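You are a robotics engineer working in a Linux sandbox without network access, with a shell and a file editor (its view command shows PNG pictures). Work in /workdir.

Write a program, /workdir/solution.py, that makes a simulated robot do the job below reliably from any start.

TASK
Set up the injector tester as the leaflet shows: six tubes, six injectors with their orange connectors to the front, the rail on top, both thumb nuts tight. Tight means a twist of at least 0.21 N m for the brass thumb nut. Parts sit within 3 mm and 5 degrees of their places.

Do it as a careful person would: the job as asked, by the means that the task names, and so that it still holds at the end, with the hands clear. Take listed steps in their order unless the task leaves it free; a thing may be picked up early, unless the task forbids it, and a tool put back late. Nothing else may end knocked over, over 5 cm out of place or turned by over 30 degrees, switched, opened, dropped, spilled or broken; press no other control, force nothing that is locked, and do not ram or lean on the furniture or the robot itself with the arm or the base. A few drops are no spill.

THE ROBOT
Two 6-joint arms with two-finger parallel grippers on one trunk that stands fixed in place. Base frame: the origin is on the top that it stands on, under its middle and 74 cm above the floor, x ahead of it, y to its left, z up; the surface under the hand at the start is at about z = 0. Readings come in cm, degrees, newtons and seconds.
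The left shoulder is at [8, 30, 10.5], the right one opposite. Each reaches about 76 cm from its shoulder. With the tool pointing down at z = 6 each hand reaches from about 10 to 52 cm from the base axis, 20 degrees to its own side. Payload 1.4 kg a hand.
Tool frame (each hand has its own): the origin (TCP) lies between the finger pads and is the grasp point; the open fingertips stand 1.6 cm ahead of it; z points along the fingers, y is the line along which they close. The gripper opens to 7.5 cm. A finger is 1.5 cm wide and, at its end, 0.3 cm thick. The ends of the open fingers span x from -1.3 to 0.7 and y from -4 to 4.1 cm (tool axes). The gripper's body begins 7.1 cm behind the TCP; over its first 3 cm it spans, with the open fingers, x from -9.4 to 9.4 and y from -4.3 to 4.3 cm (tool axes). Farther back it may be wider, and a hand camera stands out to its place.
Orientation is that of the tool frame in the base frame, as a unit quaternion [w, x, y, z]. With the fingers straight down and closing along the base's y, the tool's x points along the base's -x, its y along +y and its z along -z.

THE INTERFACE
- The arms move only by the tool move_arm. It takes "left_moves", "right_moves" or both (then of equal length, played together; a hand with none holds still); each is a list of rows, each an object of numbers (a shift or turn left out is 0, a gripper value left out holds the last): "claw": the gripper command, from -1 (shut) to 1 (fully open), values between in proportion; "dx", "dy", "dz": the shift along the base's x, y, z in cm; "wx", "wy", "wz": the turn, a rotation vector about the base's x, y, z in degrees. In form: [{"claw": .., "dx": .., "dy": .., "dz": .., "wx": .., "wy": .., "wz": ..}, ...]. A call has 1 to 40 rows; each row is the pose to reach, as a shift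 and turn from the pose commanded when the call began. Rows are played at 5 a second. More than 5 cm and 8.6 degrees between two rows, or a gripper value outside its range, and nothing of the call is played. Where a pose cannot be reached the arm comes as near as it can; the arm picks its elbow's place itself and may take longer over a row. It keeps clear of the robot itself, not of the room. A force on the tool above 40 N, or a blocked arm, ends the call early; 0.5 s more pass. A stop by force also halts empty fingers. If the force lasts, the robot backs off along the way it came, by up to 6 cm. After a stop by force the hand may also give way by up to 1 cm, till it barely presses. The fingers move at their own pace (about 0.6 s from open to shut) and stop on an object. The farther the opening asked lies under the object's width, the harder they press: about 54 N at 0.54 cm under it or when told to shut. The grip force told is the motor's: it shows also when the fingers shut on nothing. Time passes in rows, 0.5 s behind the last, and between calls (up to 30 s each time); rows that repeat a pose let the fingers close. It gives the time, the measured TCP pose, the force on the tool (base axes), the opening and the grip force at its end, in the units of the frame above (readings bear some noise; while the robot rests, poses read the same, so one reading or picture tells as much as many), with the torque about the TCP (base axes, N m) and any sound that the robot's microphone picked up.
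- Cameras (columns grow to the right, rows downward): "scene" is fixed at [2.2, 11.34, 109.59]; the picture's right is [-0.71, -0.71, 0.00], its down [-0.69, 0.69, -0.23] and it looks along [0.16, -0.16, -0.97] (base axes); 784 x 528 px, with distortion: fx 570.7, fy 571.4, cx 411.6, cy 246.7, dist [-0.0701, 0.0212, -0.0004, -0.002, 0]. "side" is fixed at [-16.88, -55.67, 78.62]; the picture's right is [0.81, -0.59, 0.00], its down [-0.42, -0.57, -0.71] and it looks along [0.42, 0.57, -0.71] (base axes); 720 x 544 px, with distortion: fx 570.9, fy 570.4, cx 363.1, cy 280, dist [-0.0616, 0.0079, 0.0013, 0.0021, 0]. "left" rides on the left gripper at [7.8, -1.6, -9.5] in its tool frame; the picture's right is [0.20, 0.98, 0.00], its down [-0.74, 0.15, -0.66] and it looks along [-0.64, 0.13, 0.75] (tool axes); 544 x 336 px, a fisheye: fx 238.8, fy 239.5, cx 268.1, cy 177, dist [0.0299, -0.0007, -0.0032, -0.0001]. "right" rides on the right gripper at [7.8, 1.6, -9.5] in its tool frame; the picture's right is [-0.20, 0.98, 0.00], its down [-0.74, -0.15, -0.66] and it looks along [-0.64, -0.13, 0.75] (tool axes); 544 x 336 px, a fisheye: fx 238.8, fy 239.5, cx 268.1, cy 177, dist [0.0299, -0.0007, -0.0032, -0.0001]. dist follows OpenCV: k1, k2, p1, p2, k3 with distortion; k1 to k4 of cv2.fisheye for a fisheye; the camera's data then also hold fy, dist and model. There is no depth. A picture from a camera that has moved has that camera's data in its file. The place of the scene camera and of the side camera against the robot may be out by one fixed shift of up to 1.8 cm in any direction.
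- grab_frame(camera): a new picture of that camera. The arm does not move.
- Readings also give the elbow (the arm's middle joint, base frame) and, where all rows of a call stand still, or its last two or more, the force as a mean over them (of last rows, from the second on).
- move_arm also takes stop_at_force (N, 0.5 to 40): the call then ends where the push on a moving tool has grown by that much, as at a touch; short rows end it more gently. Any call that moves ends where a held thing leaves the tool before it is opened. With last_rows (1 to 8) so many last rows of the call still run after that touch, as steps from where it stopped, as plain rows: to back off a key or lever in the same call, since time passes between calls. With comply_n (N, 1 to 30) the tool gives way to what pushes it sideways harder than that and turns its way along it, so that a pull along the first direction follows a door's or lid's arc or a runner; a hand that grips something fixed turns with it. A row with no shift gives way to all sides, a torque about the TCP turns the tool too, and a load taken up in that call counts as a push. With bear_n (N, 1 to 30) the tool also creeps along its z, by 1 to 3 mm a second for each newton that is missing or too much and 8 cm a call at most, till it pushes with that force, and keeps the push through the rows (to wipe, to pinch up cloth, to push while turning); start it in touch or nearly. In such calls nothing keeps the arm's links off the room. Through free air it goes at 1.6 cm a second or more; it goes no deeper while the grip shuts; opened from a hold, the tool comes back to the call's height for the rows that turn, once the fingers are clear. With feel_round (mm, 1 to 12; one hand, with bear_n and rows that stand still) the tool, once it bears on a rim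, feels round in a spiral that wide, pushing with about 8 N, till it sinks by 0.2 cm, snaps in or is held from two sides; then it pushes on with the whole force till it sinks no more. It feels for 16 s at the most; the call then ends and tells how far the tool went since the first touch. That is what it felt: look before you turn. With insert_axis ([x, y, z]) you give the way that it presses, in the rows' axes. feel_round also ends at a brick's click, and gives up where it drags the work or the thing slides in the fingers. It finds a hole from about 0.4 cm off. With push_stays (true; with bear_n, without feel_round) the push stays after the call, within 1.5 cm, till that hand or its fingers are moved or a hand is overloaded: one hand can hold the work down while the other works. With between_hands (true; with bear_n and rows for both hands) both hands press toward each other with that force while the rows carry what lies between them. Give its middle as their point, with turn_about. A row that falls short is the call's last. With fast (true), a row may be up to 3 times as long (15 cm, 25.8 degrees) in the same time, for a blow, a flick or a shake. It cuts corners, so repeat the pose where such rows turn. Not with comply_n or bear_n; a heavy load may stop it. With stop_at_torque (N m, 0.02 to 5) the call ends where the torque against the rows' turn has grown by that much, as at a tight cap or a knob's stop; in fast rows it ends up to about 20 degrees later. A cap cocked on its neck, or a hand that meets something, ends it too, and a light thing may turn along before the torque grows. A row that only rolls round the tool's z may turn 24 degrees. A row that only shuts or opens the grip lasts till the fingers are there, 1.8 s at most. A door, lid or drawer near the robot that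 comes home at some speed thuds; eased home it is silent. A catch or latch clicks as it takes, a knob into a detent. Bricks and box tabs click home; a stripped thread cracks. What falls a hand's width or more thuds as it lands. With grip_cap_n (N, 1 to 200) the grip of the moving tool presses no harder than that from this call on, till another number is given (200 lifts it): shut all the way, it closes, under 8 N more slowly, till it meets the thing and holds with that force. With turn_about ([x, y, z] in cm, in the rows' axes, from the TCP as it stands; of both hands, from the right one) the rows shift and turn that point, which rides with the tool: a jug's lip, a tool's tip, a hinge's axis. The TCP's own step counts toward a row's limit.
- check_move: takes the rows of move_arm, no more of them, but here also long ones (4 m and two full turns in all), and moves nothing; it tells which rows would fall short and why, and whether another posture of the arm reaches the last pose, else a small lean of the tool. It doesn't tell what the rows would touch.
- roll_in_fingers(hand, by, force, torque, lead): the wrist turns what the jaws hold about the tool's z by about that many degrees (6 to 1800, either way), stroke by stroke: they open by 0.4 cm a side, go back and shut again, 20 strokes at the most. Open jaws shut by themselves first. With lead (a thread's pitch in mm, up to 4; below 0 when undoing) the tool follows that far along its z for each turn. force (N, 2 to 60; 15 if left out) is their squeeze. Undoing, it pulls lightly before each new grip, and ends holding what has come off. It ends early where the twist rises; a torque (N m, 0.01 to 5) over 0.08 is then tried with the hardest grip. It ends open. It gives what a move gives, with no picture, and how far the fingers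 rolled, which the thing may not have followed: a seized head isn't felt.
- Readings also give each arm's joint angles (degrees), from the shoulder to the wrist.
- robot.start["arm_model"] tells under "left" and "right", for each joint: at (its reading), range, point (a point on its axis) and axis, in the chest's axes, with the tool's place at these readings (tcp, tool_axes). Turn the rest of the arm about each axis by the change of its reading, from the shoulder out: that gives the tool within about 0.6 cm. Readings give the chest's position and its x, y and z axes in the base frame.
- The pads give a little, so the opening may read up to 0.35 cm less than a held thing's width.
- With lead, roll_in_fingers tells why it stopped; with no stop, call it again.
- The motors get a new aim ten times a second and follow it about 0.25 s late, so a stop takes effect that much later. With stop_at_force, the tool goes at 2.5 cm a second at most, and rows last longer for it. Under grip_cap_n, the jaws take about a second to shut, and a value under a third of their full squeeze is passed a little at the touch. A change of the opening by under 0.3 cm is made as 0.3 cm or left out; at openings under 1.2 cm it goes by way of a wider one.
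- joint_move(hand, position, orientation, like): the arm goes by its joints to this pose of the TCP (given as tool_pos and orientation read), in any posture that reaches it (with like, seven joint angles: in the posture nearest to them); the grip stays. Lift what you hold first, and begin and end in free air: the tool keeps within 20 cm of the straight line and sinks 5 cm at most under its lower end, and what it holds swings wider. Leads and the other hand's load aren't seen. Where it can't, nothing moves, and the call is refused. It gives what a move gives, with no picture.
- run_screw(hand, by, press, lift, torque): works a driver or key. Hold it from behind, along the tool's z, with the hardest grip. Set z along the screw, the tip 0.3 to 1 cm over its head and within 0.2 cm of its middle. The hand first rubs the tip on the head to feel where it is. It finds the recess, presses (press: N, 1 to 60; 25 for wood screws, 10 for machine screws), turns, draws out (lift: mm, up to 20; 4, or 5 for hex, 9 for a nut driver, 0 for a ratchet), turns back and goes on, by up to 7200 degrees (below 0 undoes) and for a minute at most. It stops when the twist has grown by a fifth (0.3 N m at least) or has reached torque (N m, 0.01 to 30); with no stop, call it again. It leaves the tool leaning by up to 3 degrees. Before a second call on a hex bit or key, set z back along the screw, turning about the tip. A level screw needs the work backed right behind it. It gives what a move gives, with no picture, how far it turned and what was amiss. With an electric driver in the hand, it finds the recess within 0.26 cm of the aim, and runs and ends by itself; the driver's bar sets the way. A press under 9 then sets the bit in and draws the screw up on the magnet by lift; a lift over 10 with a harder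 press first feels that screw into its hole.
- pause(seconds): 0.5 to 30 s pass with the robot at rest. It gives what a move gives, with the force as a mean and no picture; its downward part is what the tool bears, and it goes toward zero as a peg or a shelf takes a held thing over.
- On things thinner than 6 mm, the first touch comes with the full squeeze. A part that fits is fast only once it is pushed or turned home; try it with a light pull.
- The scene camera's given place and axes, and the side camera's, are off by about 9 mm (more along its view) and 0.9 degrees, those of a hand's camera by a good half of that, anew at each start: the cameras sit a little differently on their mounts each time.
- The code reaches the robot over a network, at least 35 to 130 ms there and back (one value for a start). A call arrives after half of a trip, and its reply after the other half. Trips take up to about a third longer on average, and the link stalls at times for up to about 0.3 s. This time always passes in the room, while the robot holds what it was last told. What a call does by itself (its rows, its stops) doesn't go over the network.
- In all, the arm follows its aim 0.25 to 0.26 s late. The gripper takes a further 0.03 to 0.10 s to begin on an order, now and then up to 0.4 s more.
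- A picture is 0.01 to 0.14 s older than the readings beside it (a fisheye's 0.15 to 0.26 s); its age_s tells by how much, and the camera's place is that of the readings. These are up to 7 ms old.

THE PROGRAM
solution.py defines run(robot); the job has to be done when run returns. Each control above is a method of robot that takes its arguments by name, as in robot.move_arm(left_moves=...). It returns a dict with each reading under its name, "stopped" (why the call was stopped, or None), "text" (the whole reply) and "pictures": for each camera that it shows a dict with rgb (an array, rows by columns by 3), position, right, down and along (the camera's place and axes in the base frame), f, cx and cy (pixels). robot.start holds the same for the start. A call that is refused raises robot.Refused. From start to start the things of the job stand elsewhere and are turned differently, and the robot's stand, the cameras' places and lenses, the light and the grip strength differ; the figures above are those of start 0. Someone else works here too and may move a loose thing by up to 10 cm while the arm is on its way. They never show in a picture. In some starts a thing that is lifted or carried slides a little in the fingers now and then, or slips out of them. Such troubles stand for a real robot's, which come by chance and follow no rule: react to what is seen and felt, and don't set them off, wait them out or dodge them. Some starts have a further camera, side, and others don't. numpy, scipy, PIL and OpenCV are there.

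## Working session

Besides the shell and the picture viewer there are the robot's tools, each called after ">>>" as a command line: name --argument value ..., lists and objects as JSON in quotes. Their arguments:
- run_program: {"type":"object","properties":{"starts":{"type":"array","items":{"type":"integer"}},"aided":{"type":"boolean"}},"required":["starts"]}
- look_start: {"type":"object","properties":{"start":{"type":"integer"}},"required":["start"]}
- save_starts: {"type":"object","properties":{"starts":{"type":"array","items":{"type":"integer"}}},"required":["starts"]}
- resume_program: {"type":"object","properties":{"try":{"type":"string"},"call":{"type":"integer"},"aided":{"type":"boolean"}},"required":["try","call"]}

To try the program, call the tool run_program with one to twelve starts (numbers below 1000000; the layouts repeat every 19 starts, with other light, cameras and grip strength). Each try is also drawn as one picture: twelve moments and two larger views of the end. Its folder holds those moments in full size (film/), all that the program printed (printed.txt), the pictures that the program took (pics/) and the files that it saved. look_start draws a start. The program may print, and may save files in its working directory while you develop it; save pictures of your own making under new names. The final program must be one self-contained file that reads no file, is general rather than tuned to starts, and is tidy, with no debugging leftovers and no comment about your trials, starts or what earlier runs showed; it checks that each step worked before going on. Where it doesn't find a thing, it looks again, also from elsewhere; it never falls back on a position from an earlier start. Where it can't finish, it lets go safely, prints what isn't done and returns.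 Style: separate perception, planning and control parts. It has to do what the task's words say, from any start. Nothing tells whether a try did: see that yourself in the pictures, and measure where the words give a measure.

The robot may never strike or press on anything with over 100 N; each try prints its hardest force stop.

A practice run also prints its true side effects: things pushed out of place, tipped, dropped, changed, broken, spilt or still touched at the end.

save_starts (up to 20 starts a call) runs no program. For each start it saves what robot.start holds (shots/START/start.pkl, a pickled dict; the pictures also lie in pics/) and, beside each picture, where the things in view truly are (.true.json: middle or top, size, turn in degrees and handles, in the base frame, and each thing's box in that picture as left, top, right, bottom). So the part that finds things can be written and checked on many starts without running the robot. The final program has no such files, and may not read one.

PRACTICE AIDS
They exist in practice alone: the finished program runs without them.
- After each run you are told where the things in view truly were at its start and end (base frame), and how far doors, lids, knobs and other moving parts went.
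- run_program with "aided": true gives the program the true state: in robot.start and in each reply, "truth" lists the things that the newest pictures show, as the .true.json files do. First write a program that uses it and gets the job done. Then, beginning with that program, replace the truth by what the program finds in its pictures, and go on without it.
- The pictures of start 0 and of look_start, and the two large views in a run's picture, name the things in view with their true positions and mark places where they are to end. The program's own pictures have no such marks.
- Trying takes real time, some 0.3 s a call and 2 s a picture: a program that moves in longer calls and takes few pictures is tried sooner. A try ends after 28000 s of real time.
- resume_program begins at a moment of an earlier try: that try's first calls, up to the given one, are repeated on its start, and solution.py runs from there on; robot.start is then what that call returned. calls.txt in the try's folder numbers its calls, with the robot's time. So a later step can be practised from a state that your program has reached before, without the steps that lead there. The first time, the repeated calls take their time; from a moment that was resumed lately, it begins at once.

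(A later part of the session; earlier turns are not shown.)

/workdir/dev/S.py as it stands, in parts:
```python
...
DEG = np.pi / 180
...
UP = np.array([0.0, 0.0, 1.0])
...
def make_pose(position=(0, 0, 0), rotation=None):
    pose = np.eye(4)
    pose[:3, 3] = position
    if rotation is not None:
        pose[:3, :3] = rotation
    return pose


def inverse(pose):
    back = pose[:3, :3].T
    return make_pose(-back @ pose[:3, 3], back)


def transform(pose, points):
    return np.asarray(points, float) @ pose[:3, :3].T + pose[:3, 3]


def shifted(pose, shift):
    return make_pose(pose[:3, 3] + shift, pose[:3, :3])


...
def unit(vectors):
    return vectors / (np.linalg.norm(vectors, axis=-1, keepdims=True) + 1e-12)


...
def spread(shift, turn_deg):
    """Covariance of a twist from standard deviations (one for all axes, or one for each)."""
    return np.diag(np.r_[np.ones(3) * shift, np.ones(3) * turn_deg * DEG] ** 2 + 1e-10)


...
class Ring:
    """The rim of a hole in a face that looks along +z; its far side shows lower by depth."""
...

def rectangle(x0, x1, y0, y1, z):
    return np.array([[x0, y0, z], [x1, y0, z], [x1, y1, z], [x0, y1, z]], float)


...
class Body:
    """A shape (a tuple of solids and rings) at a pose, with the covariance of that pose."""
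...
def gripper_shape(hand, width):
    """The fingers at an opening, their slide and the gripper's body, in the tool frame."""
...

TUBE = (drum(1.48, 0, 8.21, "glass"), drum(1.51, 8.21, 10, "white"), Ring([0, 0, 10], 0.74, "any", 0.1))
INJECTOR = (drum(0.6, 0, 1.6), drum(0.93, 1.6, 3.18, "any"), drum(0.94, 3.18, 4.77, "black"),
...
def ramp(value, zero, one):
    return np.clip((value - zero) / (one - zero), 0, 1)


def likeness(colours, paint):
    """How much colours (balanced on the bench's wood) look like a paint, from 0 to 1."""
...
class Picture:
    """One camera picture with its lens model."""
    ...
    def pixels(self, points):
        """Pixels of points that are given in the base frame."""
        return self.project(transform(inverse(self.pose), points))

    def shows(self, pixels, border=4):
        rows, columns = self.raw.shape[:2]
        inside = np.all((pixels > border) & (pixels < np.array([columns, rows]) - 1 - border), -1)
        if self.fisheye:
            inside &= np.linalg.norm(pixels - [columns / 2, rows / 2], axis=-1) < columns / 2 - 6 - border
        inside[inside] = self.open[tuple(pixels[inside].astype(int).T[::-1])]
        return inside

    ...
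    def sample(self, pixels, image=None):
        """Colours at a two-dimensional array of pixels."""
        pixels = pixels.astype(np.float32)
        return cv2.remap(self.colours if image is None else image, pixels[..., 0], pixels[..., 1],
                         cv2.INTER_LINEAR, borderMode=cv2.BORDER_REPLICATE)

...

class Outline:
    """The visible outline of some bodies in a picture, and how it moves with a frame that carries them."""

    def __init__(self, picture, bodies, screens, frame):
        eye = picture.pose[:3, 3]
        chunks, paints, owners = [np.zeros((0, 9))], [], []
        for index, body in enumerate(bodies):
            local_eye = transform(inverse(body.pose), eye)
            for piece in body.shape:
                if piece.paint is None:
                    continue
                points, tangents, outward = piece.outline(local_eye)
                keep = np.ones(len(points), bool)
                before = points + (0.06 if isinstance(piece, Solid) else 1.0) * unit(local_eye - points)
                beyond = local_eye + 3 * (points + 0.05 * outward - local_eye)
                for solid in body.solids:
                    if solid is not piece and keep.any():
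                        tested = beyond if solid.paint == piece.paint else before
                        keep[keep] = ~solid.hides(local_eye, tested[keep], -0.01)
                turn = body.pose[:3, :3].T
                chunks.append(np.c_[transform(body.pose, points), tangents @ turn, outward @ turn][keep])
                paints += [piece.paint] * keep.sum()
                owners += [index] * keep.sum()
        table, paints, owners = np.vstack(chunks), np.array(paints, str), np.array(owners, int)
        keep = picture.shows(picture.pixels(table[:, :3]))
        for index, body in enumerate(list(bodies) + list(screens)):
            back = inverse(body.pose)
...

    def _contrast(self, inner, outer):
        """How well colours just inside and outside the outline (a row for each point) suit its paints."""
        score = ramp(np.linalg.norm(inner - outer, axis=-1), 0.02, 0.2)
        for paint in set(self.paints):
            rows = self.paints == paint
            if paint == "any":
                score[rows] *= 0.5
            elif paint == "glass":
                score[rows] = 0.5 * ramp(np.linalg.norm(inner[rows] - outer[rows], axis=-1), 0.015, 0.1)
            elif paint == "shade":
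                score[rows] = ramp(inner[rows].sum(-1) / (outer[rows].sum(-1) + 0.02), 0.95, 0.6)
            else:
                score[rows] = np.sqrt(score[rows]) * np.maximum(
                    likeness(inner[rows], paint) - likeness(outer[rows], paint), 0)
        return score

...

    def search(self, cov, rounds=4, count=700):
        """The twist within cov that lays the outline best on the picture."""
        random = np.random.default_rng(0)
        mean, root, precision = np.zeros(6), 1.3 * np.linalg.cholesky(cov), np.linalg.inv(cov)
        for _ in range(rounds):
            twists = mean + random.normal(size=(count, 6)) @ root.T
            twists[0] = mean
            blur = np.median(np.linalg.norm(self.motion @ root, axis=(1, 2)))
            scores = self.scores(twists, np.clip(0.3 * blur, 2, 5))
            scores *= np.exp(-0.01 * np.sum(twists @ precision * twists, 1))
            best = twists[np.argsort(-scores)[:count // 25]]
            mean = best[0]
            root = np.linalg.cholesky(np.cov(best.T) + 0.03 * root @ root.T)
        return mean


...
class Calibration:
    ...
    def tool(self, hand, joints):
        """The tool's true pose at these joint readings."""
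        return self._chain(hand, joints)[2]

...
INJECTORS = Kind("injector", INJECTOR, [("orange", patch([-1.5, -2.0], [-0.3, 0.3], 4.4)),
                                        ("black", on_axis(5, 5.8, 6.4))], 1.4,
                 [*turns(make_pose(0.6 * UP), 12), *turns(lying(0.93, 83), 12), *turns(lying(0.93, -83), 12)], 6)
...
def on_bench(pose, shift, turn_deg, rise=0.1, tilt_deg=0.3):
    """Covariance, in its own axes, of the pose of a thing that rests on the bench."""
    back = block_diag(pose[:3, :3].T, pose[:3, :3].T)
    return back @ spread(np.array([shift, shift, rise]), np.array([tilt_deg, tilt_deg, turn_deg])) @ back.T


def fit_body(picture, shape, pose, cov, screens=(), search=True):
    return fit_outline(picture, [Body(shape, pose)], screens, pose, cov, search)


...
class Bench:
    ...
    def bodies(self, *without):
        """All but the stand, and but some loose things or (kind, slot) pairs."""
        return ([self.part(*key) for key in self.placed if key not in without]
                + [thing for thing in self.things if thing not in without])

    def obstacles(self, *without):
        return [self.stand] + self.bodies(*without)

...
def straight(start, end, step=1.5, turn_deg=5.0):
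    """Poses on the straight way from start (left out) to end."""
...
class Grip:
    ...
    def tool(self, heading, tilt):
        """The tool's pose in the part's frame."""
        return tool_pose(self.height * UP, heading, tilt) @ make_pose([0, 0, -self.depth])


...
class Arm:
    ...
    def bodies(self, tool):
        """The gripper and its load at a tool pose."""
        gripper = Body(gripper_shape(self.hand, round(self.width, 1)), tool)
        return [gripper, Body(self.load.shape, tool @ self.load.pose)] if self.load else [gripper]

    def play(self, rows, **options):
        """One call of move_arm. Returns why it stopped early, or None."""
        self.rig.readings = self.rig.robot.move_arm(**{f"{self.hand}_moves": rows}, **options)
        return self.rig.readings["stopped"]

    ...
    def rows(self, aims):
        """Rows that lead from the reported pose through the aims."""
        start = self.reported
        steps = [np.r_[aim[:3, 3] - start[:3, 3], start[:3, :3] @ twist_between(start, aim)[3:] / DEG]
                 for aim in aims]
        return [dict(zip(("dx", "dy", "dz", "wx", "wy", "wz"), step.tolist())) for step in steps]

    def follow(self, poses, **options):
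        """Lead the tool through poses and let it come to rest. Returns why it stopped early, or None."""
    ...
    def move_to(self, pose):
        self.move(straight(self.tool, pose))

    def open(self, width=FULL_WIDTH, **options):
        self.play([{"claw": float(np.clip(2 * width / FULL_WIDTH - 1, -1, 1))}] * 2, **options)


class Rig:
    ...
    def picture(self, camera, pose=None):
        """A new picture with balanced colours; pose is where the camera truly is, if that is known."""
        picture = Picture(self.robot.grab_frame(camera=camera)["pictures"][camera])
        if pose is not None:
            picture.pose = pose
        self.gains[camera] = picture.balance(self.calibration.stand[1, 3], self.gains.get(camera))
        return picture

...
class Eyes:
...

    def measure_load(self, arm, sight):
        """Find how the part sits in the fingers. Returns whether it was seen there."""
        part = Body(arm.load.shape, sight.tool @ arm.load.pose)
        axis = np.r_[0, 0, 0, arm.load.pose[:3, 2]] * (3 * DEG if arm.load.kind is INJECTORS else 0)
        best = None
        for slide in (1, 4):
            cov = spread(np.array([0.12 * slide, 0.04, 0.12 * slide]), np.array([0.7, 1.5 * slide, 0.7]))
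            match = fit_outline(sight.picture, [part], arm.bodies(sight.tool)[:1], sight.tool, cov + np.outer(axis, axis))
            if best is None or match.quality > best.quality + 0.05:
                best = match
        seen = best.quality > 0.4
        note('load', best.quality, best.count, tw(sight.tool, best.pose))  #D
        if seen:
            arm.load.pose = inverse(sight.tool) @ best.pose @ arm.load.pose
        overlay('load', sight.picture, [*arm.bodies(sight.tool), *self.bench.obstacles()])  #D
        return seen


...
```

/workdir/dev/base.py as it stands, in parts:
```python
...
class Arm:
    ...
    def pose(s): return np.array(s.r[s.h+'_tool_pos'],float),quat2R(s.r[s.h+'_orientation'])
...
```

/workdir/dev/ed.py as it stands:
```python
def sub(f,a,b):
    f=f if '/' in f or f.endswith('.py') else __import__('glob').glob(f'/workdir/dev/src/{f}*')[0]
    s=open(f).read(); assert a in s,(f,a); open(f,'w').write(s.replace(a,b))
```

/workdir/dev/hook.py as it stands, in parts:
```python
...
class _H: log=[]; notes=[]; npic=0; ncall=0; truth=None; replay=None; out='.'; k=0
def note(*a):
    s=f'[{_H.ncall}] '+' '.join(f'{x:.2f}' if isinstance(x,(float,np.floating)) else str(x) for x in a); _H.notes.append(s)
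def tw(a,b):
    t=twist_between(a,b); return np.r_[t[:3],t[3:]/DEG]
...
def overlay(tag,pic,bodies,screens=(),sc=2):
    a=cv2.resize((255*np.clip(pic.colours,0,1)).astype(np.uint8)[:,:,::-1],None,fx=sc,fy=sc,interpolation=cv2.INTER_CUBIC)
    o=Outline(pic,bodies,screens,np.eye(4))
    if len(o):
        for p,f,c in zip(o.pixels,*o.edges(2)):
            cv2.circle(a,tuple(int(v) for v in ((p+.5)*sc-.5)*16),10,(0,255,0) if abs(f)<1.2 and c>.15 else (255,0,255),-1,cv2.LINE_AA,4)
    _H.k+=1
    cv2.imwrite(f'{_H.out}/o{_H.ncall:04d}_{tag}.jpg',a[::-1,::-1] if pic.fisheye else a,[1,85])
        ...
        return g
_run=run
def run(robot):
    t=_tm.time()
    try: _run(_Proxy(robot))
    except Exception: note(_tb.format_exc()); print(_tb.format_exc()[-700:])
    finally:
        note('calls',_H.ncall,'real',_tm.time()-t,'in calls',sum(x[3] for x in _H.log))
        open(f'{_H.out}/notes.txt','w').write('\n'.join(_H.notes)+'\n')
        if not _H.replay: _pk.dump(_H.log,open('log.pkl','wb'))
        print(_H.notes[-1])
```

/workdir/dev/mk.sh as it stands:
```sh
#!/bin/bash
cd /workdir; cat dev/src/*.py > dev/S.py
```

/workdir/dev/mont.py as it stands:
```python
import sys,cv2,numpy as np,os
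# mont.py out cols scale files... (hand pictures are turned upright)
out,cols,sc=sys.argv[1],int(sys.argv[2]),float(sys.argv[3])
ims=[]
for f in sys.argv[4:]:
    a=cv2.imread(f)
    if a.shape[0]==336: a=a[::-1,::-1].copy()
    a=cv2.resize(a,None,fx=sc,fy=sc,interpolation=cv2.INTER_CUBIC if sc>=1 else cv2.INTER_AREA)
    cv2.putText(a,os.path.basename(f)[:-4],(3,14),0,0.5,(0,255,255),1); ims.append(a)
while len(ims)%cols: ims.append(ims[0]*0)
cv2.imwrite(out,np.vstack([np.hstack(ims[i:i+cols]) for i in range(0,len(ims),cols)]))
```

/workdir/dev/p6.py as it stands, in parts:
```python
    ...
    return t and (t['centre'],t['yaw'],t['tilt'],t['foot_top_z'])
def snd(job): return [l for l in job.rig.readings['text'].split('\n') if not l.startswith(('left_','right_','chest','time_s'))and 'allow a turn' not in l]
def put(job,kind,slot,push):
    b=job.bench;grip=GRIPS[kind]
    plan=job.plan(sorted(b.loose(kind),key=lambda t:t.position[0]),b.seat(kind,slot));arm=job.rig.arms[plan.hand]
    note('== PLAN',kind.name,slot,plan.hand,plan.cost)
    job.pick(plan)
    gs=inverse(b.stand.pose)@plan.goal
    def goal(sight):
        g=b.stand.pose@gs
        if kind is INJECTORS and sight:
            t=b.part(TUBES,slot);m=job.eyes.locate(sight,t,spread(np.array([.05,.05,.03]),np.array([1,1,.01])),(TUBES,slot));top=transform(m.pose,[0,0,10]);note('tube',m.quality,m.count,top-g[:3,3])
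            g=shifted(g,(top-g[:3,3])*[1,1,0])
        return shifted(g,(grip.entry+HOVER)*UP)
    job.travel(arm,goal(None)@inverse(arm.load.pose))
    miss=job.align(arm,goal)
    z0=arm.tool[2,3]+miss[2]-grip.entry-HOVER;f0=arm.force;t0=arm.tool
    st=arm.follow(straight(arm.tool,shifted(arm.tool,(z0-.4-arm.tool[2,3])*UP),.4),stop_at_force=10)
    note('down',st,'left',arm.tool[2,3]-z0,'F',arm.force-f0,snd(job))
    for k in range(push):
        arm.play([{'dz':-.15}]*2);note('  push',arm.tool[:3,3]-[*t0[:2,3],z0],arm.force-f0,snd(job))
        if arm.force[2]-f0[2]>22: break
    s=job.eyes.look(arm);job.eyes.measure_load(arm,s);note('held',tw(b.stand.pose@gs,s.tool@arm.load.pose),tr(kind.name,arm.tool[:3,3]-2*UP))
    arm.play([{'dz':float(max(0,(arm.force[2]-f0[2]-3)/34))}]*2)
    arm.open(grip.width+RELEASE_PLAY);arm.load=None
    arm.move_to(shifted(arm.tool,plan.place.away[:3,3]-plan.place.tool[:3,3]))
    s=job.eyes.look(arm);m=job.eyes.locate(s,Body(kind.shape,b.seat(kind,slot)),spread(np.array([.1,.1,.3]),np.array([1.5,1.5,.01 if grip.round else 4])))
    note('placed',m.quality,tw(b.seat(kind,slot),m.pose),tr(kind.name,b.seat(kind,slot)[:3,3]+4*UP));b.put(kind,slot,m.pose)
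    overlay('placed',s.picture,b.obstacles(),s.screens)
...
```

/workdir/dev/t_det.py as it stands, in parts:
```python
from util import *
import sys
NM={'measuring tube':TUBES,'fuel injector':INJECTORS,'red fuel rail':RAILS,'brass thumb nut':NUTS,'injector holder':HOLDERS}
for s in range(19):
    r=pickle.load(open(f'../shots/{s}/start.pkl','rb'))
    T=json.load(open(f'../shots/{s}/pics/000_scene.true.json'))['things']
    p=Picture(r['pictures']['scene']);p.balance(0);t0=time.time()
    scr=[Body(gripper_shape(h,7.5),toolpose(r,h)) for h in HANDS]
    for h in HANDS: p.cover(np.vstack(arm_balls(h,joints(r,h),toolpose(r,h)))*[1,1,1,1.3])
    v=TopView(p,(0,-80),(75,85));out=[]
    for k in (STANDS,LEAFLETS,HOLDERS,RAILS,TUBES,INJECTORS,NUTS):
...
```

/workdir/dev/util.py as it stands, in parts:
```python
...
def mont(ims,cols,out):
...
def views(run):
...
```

```bash
cd /workdir/runs/007_start10; grep -v look notes.txt | head -32 | cut -c1-220; ls *.jpg | tr '\n' ' '; python3 ../../dev/mont.py ../../v/a.png 3 0.5 $(ls o*pick.jpg | sed -n '1p;3p') $(ls o*load.jpg | sed -n '1p;2p;$p') $(ls o*pick.jpg | tail -1)
```

```text
[1] mount 0.93 [ 0.12  0.27 -1.24 -0.29  0.06  0.02]
[4] mount 0.88 [ 0.6   0.03 -0.1  -0.05  0.27 -0.3 ]
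[7] survey [('thu', 49, -29, 0), ('thu', 57, 21, 0), ('inj', 29, -33, 0), ('inj', 22, -34, 0), ('inj', 24, -39, 0), ('inj', 30, -38, 0), ('inj', 25, -44, 0), ('inj', 31, -42, 0), ('tub', 21, 18, 0), ('tub', 34, 35, 0), (
[42] survey [('thu', 50, -31, 0), ('thu', 57, 20, 0), ('inj', 29, -34, 0), ('inj', 23, -35, 0), ('inj', 24, -40, 0), ('inj', 25, -45, 0), ('inj', 31, -39, 0), ('inj', 32, -44, 0), ('tub', 21, 17, 0), ('tub', 34, 34, 0), 
[42] == PLAN tube 5 left 4.73
[46] pick tube 0.87 173 [-0.06 -0.11  0.02 -0.04  0.04 -0.  ]
[48] pick tube 0.68 172 [-0.01  0.07  0.06 -0.04  0.05 -0.  ]
[49] gripped 2.92 [-1.2  0.5  0. ] 53.1
[50] lifted 2.92 [ 0.3  1.  -0.8]
[51] load 0.74 159 [ 0.03  0.   -0.04 -0.27 -0.29  0.13]
[53] load 0.65 158 [ 0.02  0.01 -0.01 -0.06 -0.75  0.01]
[53] align [-0.1   0.02 -0.11  0.88  0.13  0.02]
[55] load 0.72 141 [ 0.17 -0.02 -0.25  0.65  4.   -0.42]
[55] align [-0.11 -0.97 -0.03 -4.1   0.02  0.11]
[57] load 0.63 141 [ 0.05 -0.01 -0.06  0.31  1.31 -0.23]
[57] align [ 0.01 -0.54  0.38 -2.28 -0.22 -0.23]
[59] load 0.62 141 [-0.03  0.    0.02 -0.08 -0.87  0.12]
[59] align [ 0.13  0.2  -0.02  0.77 -0.27  0.08]
[61] load 0.56 163 [-0.04  0.01  0.06 -0.32 -1.82  0.3 ]
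[61] align [ 0.03  0.6  -0.3   2.82  0.06  0.1 ]
[63] down stopped in row 5 (left hand): the force on the tool changed by as much as was asked; the commanded pose now lies on the row's line, as far along as the tool got left 5.08 F [ 0.4  1.  -1. ] ["stopped in row 5 (
[64] load 0.68 161 [-0.06  0.01  0.08 -0.28 -2.85  0.19]
[64] held [-0.02 -0.78  4.79 -3.53  0.14  0.01] ([31.7, -17.0, 11.7], -79.0, 2, [6.6, 16.8])
[68] placed 0.24 [-0.03  0.02 -0.32 -1.   -0.41  0.  ] ([30.2, -12.9, 8.2], -155.0, 89, [6.4, 10.0])
[68] == PLAN tube 0 right 4.63
[75] pick tube 0.55 174 [ 0.04  0.18  0.    0.04  0.02 -0.  ]
[77] pick tube 0.50 167 [ 0.13 -0.05 -0.02  0.03  0.05 -0.  ]
[77] Traceback (most recent call last):
  File "solution.py", line 1587, in run
    try: _run(_Proxy(robot))
         ~~~~^^^^^^^^^^^^^^^
  File "solution.py", line 1548, in run
o0007_survey.jpg o0042_survey.jpg o0046_pick.jpg o0048_pick.jpg o0051_load.jpg o0053_load.jpg o0055_load.jpg o0057_load.jpg o0059_load.jpg o0061_load.jpg o0064_load.jpg o0068_placed.jpg o0075_pick.jpg o0077_pick.jpg 
```

View /workdir/v/a.png

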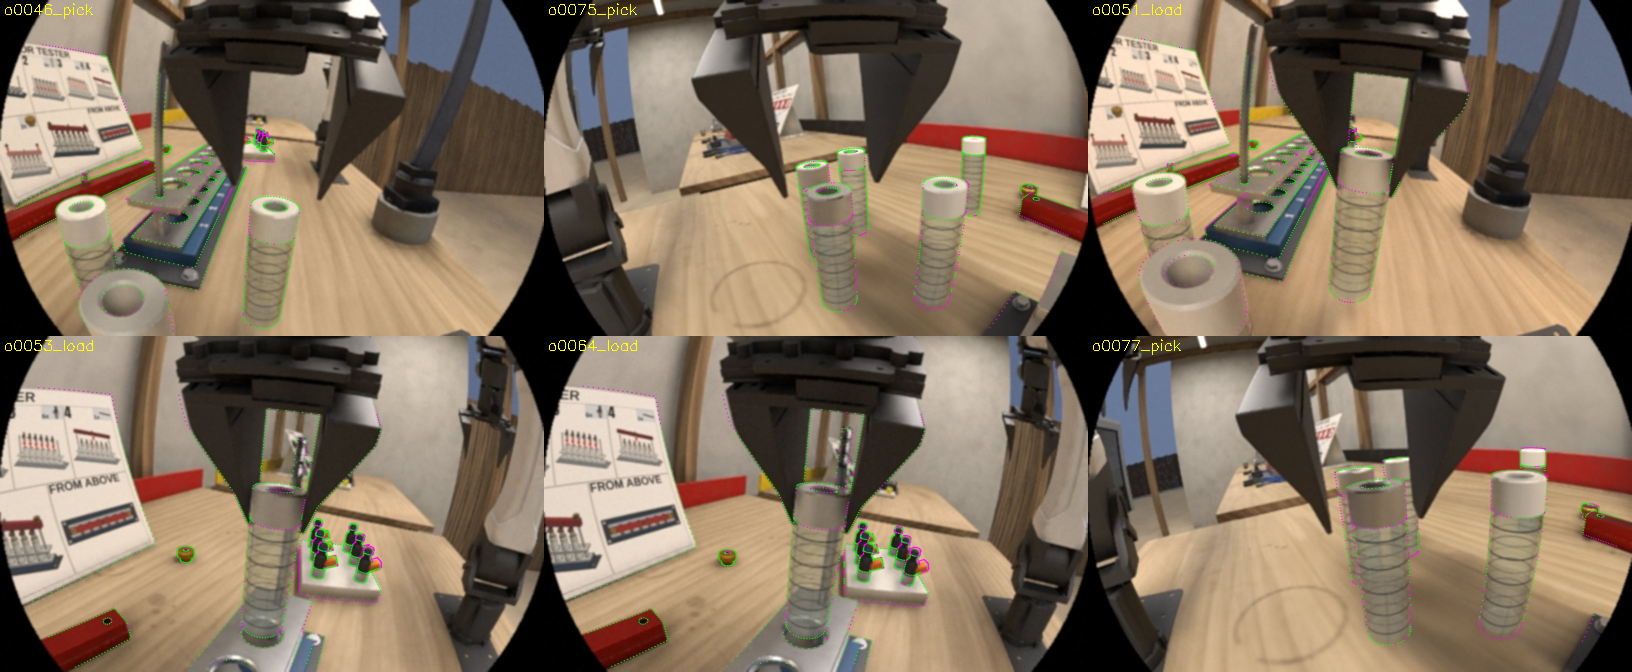

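```bash
cd /workdir/dev; cat > t0.py <<'E'
from util import *
V=views('006_start1')+views('006_start7');rows=[];prof=[]
for v in V:
    if 'h' not in v: continue
    p=v['pic']
    for t in v['truth']:
        c=np.array(t['centre'])
        if 'tube' not in t['name'] or np.linalg.norm(c-p.pose[:3,3])>21 or not p.shows(p.pixels(c),15): continue
        m=fit_body(p,TUBE,make_pose([c[0],c[1],0]),on_bench(np.eye(4),.9,.01),[Body(gripper_shape(v['h'],7.5),v['tool'])])
        e=transform(inverse(m.pose),p.pose[:3,3])
        if m.quality<.7 or np.hypot(*e[:2])<e[2]-5: continue
        a=np.arctan2(e[1],e[0])+np.linspace(-1.2,1.2,72);z=np.arange(10.3,-.5,-.025)
        P=np.stack(np.broadcast_arrays(1.49*np.cos(a)[None],1.49*np.sin(a)[None],z[:,None]),-1);px=p.pixels(transform(m.pose,P))
        im=p.sample(px)*p.shows(px)[...,None];rows.append((255*np.clip(im,0,1)).astype(np.uint8)[:,:,::-1]);q=np.median(im[:,15:-15,0],1);q[q==0]=np.nan;prof.append(q)
mont(rows[:14],14,'../v/a.png');q=np.nanmean(prof,0)
print([(round(z[i],2),round(float(q[i]/np.nanmax(q[i-8:i+8])),2)) for i in range(8,len(z)-8) if q[i]==q[i-6:i+7].min()])
E
python3 t0.py 2>&1 | tail -1 | sed 's/np.float64//g'
```

```text
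TypeError: 'numpy.bool' object does not support item assignment
```

View /workdir/v/a.png

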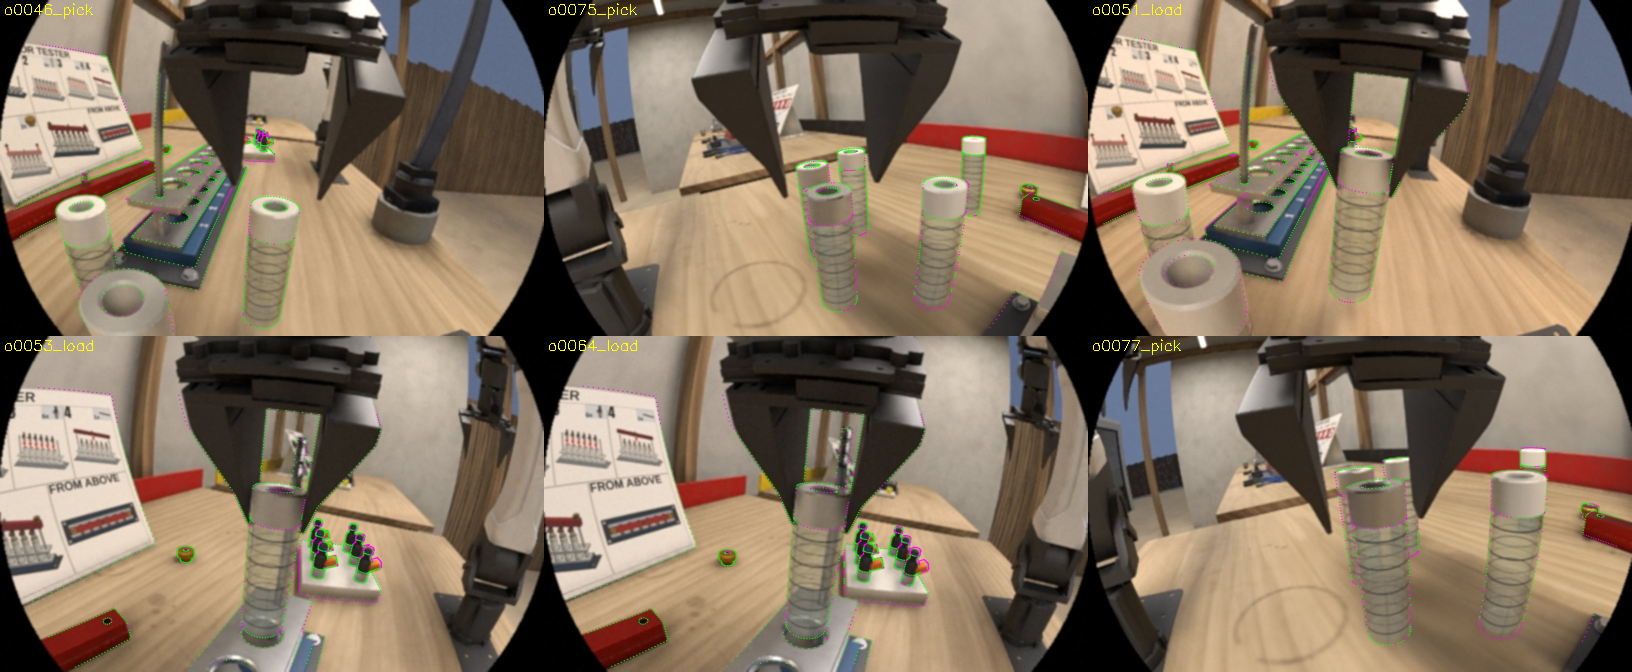

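```bash
cd /workdir/dev; rm -f ../v/a.png; python3 - <<'E'
from ed import sub
sub('30','''        inside[inside] = self.open[tuple(pixels[inside].astype(int).T[::-1])]
        return inside
''','''        cells = np.clip(pixels, 0, [columns - 1, rows - 1]).astype(int)
        return inside & (self.open[cells[..., 1], cells[..., 0]] > 0)
''')
E
./mk.sh; python3 t0.py 2>&1 | tail -1 | sed 's/np.float64//g'
```

```text
[((9.77), 0.8), ((8.67), 0.95), ((7.92), 0.97), ((7.45), 0.79), ((6.65), 0.9), ((5.85), 0.85), ((5.05), 0.94), ((4.82), 0.95), ((4.27), 0.86), ((3.47), 0.96), ((3.15), 0.92), ((2.7), 0.91), ((1.85), 0.97), ((1.1), 0.92), ((0.27), 0.96)]
```

View /workdir/v/a.png

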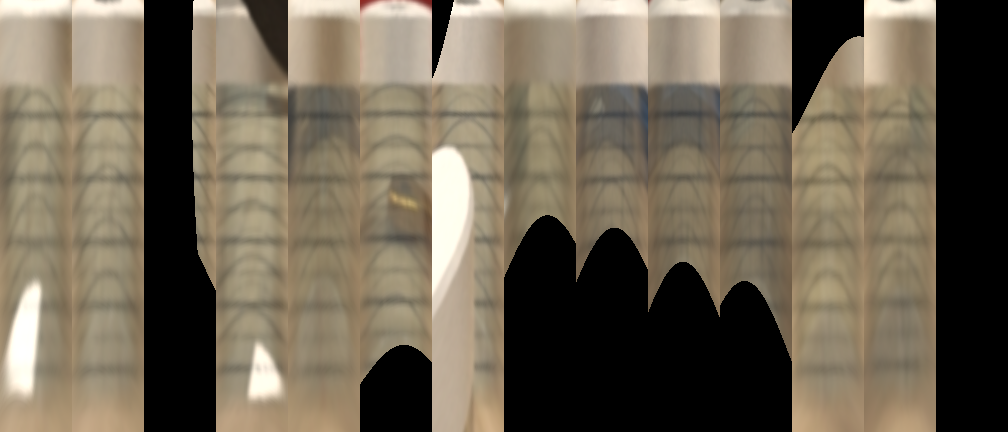

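```bash
cd /workdir/dev; python3 - <<'E'
from ed import sub
sub('20','''def rectangle(''','''class Graduation(Ring):
    """A thin dark line round a glass, which shows only from near and from the side."""

    def __init__(self, height, radius):
        super().__init__(height * UP, radius, "line", count=20)

    def outline(self, eye):
        to_eye = eye - self.points
        seen = (np.linalg.norm(to_eye, axis=1) < 24) & (np.abs(np.sum(unit(to_eye) * self.outward, 1)) > 0.3)
        seen[len(seen) // 2:] &= np.sum(to_eye * self.outward, 1)[len(seen) // 2:] > 0
        return self.points[seen], np.cross(UP, self.outward[seen]), self.outward[seen]


def rectangle(''')
sub('26','''Ring([0, 0, 10], 0.74, "any", 0.1))''','''Ring([0, 0, 10], 0.74, "any", 0.1),
        *[Graduation(z, 1.49) for z in np.arange(1.06, 8, 1.6)])''')
sub('40','''                    if solid is not piece and keep.any():
                        tested = beyond if solid.paint == piece.paint else before
''','''                    if solid is not piece and solid.paint != "glass" and keep.any():
                        tested = beyond if solid.paint == piece.paint else before
''')
s=open('src/40_fit.py').read()
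i=s.index('    def _contrast');j=s.index('    def search')
s=s[:i]+'''    def _contrast(self, inner, middle, outer):
        """How well the colours across the outline (a row for each point) suit its paints."""
        change = np.linalg.norm(inner - outer, axis=-1)
        score = ramp(change, 0.02, 0.2)
        for paint in set(self.paints):
            rows = self.paints == paint
            if paint == "any":
                score[rows] *= 0.5
            elif paint == "glass":
                score[rows] = 0.5 * ramp(change[rows], 0.015, 0.1)
            elif paint == "line":
                score[rows] = 0.6 * ramp(dip(inner[rows], middle[rows], outer[rows]), 0.01, 0.15)
            elif paint == "shade":
                score[rows] = ramp(inner[rows].sum(-1) / (outer[rows].sum(-1) + 0.02), 0.95, 0.6)
            else:
                least = 0.3 * likeness(inner[rows], "glass") if paint == "white" else 0
                score[rows] = np.sqrt(score[rows]) * np.maximum(
                    likeness(inner[rows], paint) - likeness(outer[rows], paint), least)
        return score

    def scores(self, twists, depth):
        """Mean contrast of the outline when the frame moves by each of the twists."""
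        pixels = self.pixels[:, None] + (self.motion @ twists.T).transpose(0, 2, 1)
        across = depth * self.normals[:, None]
        return self._contrast(*[self.picture.sample(pixels + k * across) for k in (-1, 0, 1)]).mean(0)

    def edges(self, reach):
        """For each point: how many pixels outward the edge lies, and how clear it is."""
        steps = np.arange(-reach - 2.5, reach + 2.6, 0.5)
        lines = self.pixels[:, None] + steps[:, None] * self.normals[:, None]
        along = self.normals[:, None, ::-1] * [1, -1]
        colours = sum(self.picture.sample(lines + k * along) for k in (-1, 0, 1)) / 3
        slope = np.where((self.paints == "line")[:, None], dip(colours[:, 1:-7], colours[:, 4:-4], colours[:, 7:-1]),
                         np.linalg.norm(colours[:, 5:-3] - colours[:, 3:-5], axis=-1))
        before, peak, after = slope[:, :-2], slope[:, 1:-1], slope[:, 2:]
        clear = self._contrast(colours[:, 1:-9], colours[:, 5:-5], colours[:, 9:-1])
        clear *= (peak >= before) & (peak > after)
        steps = steps[5:-5]
        best = np.arange(len(self)), np.argmax(clear * np.sqrt(peak) * np.exp(-(steps / reach) ** 2), 1)
        fine = 0.25 * (after[best] - before[best]) / (2 * peak[best] - before[best] - after[best] + 1e-9)
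        return steps[best[1]] + np.clip(fine, -0.5, 0.5), clear[best]

'''+s[j:]
s=s.replace('class Outline:','''def dip(inner, middle, outer):
    """By what share the middle colours are darker than those on both sides."""
    inner, middle, outer = inner.sum(-1), middle.sum(-1), outer.sum(-1)
    return np.maximum(0, 1 - middle / ((inner + outer) / 2 - np.abs(inner - outer) / 4 + 0.02))


class Outline:''')
open('src/40_fit.py','w').write(s)
E
cat > replay.py <<'E'
"""python3 replay.py RUN [main.py]: runs the current source on a logged try's replies"""
import sys,pickle,os,cv2,numpy as np
os.system('/workdir/dev/mk.sh')
def load(run,main=None,pre=''):
    src=open('/workdir/dev/S.py').read()+(open(main).read() if main else '')+open('/workdir/dev/hook.py').read()
    open('/workdir/dev/R.py','w').write(src);G={'__name__':'R'};exec(compile(src,'/workdir/dev/R.py','exec'),G)
    L=pickle.load(open(f'/workdir/runs/{run}/log.pkl','rb'))
    def dec(r):
        return {**r,'pictures':{c:{**p,'rgb':cv2.imdecode(p['rgb'],1)} for c,p in r['pictures'].items()}} if r.get('pictures') else r
    class End(BaseException): pass
    class Rb:
        class Refused(Exception): pass
        start=dec(L[0][2]);i=0;stop=10**9
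        def __getattr__(s,name):
            def f(**kw):
                s.i+=1
                if s.i>=len(L) or L[s.i][0]!=name or s.i>s.stop: raise End(f'replay ends at {s.i} {name}')
                return dec(L[s.i][2])
            return f
    os.system('rm -rf /workdir/v/rep; mkdir -p /workdir/v/rep');G['_H'].replay=True;G['_H'].out='/workdir/v/rep'
    return G,Rb(),End
if __name__=='__main__':
    G,rb,End=load(*sys.argv[1:])
    try: G['run'](rb)
    except End as e: print(e)
E
python3 replay.py 007_start10 p6.py; grep -v "look\|survey" ../v/rep/notes.txt | cut -c1-120 | tail -n +3; sed -i 's/on_bench\b/on_bench/; s/for s in range(19)/for s in range(0,19,3)/' t_det.py; python3 t_det.py | grep -o "tube6[^ ]*"
```

```text
st):
  File "/workdir/dev/R.py", line 1613, in run
    try: _run(_Proxy(robot))
         ~~~~^^^^^^^^^^^^^^^
  File "/workdir/dev/R.py", line 1574, in run
    for i,slot in enumerate((5,0,4,3,2,1)): put(job,TUBES,slot,4*(i==1))
                                            ~~~^^^^^^^^^^^^^^^^^^^^^^^^^
  File "/workdir/dev/R.py", line 1557, in put
    job.travel(arm,goal(None)@inverse(arm.load.pose))
    ~~~~~~~~~~^^^^^^^^^^^^^^^^^^^^^^^^^^^^^^^^^^^^^^^
  File "/workdir/dev/R.py", line 1457, in travel
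    arm.move(way)
    ~~~~~~~~^^^^^
  File "/workdir/dev/R.py", line 1289, in move
    raise Trouble(f"the {self.hand} arm stopped: {stopped}")
R.Trouble: the left arm stopped: the arm fell short

[52] calls 52 real 15.97 in calls 0.08
[42] == PLAN tube 5 left 4.73
[46] pick tube 0.90 273 [-0.06 -0.12  0.02 -0.13  0.05 -0.  ]
[48] pick tube 0.78 279 [-0.02 -0.    0.04 -0.14  0.06 -0.  ]
[49] gripped 2.92 [-1.2  0.5  0. ] 53.1
[50] lifted 2.92 [ 0.3  1.  -0.8]
[51] load 0.82 264 [ 0.07  0.01 -0.08 -0.22 -0.39  0.08]
[52] Traceback (most recent call last):
  File "/workdir/dev/R.py", line 1613, in run
    try: _run(_Proxy(robot))
         ~~~~^^^^^^^^^^^^^^^
  File "/workdir/dev/R.py", line 1574, in run
    for i,slot in enumerate((5,0,4,3,2,1)): put(job,TUBES,slot,4*(i==1))
                                            ~~~^^^^^^^^^^^^^^^^^^^^^^^^^
  File "/workdir/dev/R.py", line 1557, in put
    job.travel(arm,goal(None)@inverse(arm.load.pose))
    ~~~~~~~~~~^^^^^^^^^^^^^^^^^^^^^^^^^^^^^^^^^^^^^^^
  File "/workdir/dev/R.py", line 1457, in travel
    arm.move(way)
    ~~~~~~~~^^^^^
  File "/workdir/dev/R.py", line 1289, in move
    raise Trouble(f"the {self.hand} arm stopped: {stopped}")
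R.Trouble: the left arm stopped: the arm fell short

[52] calls 52 real 15.97 in calls 0.08
tube6:93/169,90/171,96/122,!55/129,!53/115,!39/144,!49/112
tube6:95/173,92/173,!56/169,!54/156,!49/154,!46/152,!41/164
tube6:89/171,97/118,!46/153,!41/168,!52/133,96/70,!50/109
tube6:97/172,95/171,93/174,94/170,!52/150,!54/145,!44/169
tube6:91/171,82/169,!63/139,!61/132,!50/148,!48/149,!44/158
tube6:83/167,83/165,!55/163,!52/140,!46/158,!39/158,!35/132
tube6:94/172,94/172,94/171,91/171,89/171,84/172,!64/117
```

```bash
cd /workdir/dev; grep look ../runs/007_start10/notes.txt | sed -n '7,20p' | cut -c1-90; python3 - <<'E'
from ed import sub
s=open('src/75_eyes.py').read()
i=s.index('    def measure_load')
s=s[:i]+'''    def measure_load(self, arm, sight):
        """Find how the part sits in the fingers, where it may have slid. Returns whether it was seen there."""
        gripper, part = arm.bodies(sight.tool)
        spin = np.r_[0, 0, 0, arm.load.pose[:3, 2]] * (2 * DEG if arm.load.kind is INJECTORS else 0)
        firm, slid = [fit_outline(sight.picture, [part], [gripper], sight.tool, cov, search) for cov, search in (
            (spread(np.array([0.03, 0.03, 0.03]), 0.25) + np.outer(spin, spin) / 4, False),
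            (spread(np.array([0.35, 0.05, 0.35]), np.array([0.7, 4, 0.7])) + np.outer(spin, spin) * 4, True))]
        match = slid if slid.quality > firm.quality + 0.06 else firm
        note('load', firm.quality, firm.count, tw(sight.tool, firm.pose), 'SLID' if match is slid else 'or', slid.quality, tw(sight.tool, slid.pose))  #D
        if match.quality > 0.4:
            arm.load.pose = inverse(sight.tool) @ match.pose @ arm.load.pose
        overlay('load', sight.picture, [*arm.bodies(sight.tool), *self.bench.obstacles()])  #D
        return match.quality > 0.4


'''
open('src/75_eyes.py','w').write(s)
sub('hook.py','_run=run\n','''_run=run
_H.fits=[];_SN={id(globals()[n]):n for n in ('STAND','TUBE','INJECTOR','RAIL','NUT','HOLDER','LEAFLET')}
_gs=gripper_shape
def gripper_shape(h,w):
    s=_gs(h,w);_SN[id(s)]=f'gripper_shape({h!r},{float(w)})';return s
_fo=fit_outline
def fit_outline(picture,bodies,screens,frame,cov,search=True):
    m=_fo(picture,bodies,screens,frame,cov,search)
    if picture.fisheye: _H.fits.append(dict(call=picture.call,pose=picture.pose,gain=picture.colours[100,200]/picture.raw[100,200],bodies=[(_SN.get(id(b.shape)),b.pose) for b in bodies],screens=[(_SN.get(id(b.shape)),b.pose) for b in screens],frame=frame,cov=cov,search=search,result=m.pose,q=m.quality))
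    return m
_pi=Picture.__init__
def _pinit(s,d): _pi(s,d);s.call=_H.ncall
Picture.__init__=_pinit
''')
sub('p6.py',"""    for k in range(push):""","""    if arm.tool[2,3]-z0>1.0:
        arm.play([{}]*3,bear_n=10,feel_round=4,insert_axis=[0,0,-1]);note('feel',arm.tool[:3,3]-[*t0[:2,3],z0],arm.force-f0,snd(job))
        st=arm.follow(straight(arm.tool,shifted(arm.tool,(z0-.4-arm.tool[2,3])*UP),.4),stop_at_force=15)
        note('down2',st and 'stop','left',arm.tool[2,3]-z0,'F',arm.force-f0)
        assert arm.tool[2,3]-z0<1.2
    for k in range(push):""")
sub('p6.py',"note('down',st,","note('down',st and 'stop',")
sub('p6.py',"'chest','time_s'","'chest','time_s','stopped in'")
sub('p6.py',"    z0=arm.tool[2,3]+","    if slot==3: arm.move_to(shifted(arm.tool,[.25,0,0]))\n    z0=arm.tool[2,3]+")
E
./mk.sh; cat S.py p6.py hook.py > ../solution.py
```

```text
[27] look left 931 0.82 [-0.17 -0.8  -0.67  4.19 -0.6   0.97]
[29] look left 726 0.79 [ 0.03 -0.22 -0.55 -1.93 -1.03 -0.23]
[32] look left 740 0.90 [ 0.22  0.02  0.03 -0.32  0.05  0.32]
[34] look left 915 0.87 [-0.04  0.11  0.1  -0.04 -0.08 -0.05]
[37] look left 603 0.80 [-0.1  -0.03 -0.02 -0.15 -0.3   0.35]
[39] look left 499 0.78 [-0.01 -0.22  0.06 -0.28  0.02  0.1 ]
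[46] look left 531 0.83 [ 0.09  0.07  0.02 -0.16  0.27 -0.01]
[48] look left 413 0.75 [ 0.07  0.13  0.04 -0.15  0.14 -0.08]
[51] look left 590 0.77 [ 0.06  0.03  0.04 -0.13  0.16 -0.05]
[53] look left 107 0.80 [ 0.09  0.12  0.05 -0.16  0.08  0.07]
[55] look left 110 0.83 [ 0.01  0.07 -0.   -0.17 -0.04  0.05]
[57] look left 103 0.79 [ 0.12 -0.07  0.08 -0.05  0.18  0.03]
[59] look left 91 0.74 [ 0.01 -0.04  0.03 -0.05  0.03  0.06]
[61] look left 87 0.71 [-0.01  0.03  0.   -0.05 -0.01  0.04]
```

>>> run_program --starts '[10,12]' --aided true

```text
start 10: the program ran to its end; ended at 770 s after 390 calls; force stops 0; side effects: none; picture: runs/008_start10/film.png
truly, at the start (base frame, cm): measuring tube middle [20.9, 16.3, 5.0], turned -99.0 degrees; fuel injector middle [22.6, -36.0, 4.0], turned -76.0 degrees; measuring tube middle [25.8, 25.0, 5.0], turned 85.0 degrees; fuel injector middle [23.8, -40.9, 4.0], turned -76.0 degrees; measuring tube middle [28.1, 31.9, 5.0], turned -77.0 degrees; fuel injector middle [25.0, -45.7, 4.0], turned -76.0 degrees; measuring tube middle [31.8, 20.2, 5.0], turned -107.0 degrees; fuel injector middle [28.9, -34.4, 4.0], turned -76.0 degrees; measuring tube middle [47.7, 25.7, 5.0], turned -88.0 degrees; fuel injector middle [30.1, -39.3, 4.0], turned -76.0 degrees; measuring tube middle [34.0, 33.7, 5.0], turned -64.0 degrees; fuel injector middle [31.3, -44.1, 4.0], turned -76.0 degrees; red fuel rail middle [48.7, 2.5, 2.1], turned -101.0 degrees; brass thumb nut middle [57.3, 19.7, 1.0], turned -58.0 degrees; brass thumb nut middle [50.1, -30.8, 1.0], turned -91.0 degrees; injector holder middle [27.5, -40.0, 1.1], turned -76.0 degrees
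truly, at the end (base frame, cm): measuring tube middle [31.5, -16.5, 7.0], turned -79.0 degrees; fuel injector middle [30.8, 6.5, 13.8], turned -89.0 degrees; measuring tube middle [31.5, 6.5, 7.0], turned 104.0 degrees; fuel injector middle [30.8, 1.9, 13.8], turned -90.0 degrees; measuring tube middle [31.5, -11.9, 7.0], turned -138.0 degrees; fuel injector middle [30.8, -2.7, 13.8], turned -90.0 degrees; measuring tube middle [31.5, -7.3, 7.0], turned -107.0 degrees; fuel injector middle [30.8, -7.3, 13.8], turned -90.0 degrees; measuring tube middle [31.5, 1.9, 7.0], turned -99.0 degrees; fuel injector middle [30.8, -11.9, 13.8], turned -90.0 degrees; measuring tube middle [31.5, -2.7, 7.0], turned -74.0 degrees; fuel injector middle [30.7, -16.5, 13.8], turned -91.0 degrees; red fuel rail middle [48.7, 2.5, 2.1], turned -101.0 degrees; brass thumb nut middle [57.3, 19.7, 1.0], turned -58.0 degrees; brass thumb nut middle [50.1, -30.8, 1.0], turned -91.0 degrees; injector holder middle [27.5, -39.9, 1.1], turned -76.0 degrees
[390] calls 390 real 601.58 in calls 524.90

start 12: the program ran to its end; ended at 772 s after 375 calls; force stops 0; side effects: none; picture: runs/008_start12/film.png
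truly, at the start (base frame, cm): measuring tube middle [22.8, 33.6, 5.0], turned -119.0 degrees; fuel injector middle [25.0, -27.0, 4.0], turned -55.0 degrees; measuring tube middle [41.2, 31.2, 5.0], turned -98.0 degrees; fuel injector middle [27.9, -31.1, 4.0], turned -55.0 degrees; measuring tube middle [30.8, 32.9, 5.0], turned -86.0 degrees; fuel injector middle [30.8, -35.2, 4.0], turned -55.0 degrees; measuring tube middle [36.2, 29.5, 5.0], turned -91.0 degrees; fuel injector middle [30.4, -23.3, 4.0], turned -55.0 degrees; measuring tube middle [47.5, 32.1, 5.0], turned -108.0 degrees; fuel injector middle [33.2, -27.4, 4.0], turned -55.0 degrees; measuring tube middle [26.8, 47.5, 5.0], turned 167.0 degrees; fuel injector middle [36.1, -31.4, 4.0], turned -55.0 degrees; red fuel rail middle [42.7, 3.4, 2.1], turned -95.0 degrees; brass thumb nut middle [55.5, 17.3, 1.0], turned -168.0 degrees; brass thumb nut middle [49.0, -9.7, 1.0], turned -112.0 degrees; injector holder middle [31.0, -28.9, 1.1], turned -55.0 degrees
truly, at the end (base frame, cm): measuring tube middle [31.6, -6.5, 7.0], turned -169.0 degrees; fuel injector middle [7.8, 13.6, 0.9], turned 86.0 degrees; measuring tube middle [31.5, 7.3, 7.0], turned -157.0 degrees; fuel injector middle [38.3, 14.6, 0.9], turned -3.0 degrees; measuring tube middle [31.5, -1.9, 7.0], turned -115.0 degrees; fuel injector middle [5.9, -2.3, 1.7], turned -25.0 degrees; measuring tube middle [31.5, 2.7, 7.0], turned -179.0 degrees; fuel injector middle [30.8, 7.3, 13.8], turned -89.0 degrees; measuring tube middle [31.5, 11.9, 7.0], turned -124.0 degrees; fuel injector middle [30.8, -1.9, 13.8], turned -90.0 degrees; measuring tube middle [31.5, 16.5, 7.0], turned 101.0 degrees; fuel injector middle [30.8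, -6.5, 13.8], turned -90.0 degrees; red fuel rail middle [42.7, 3.4, 2.1], turned -95.0 degrees; brass thumb nut middle [55.5, 17.3, 1.0], turned -168.0 degrees; brass thumb nut middle [49.0, -9.7, 1.0], turned -112.0 degrees
[375] calls 375 real 617.59 in calls 544.93
```

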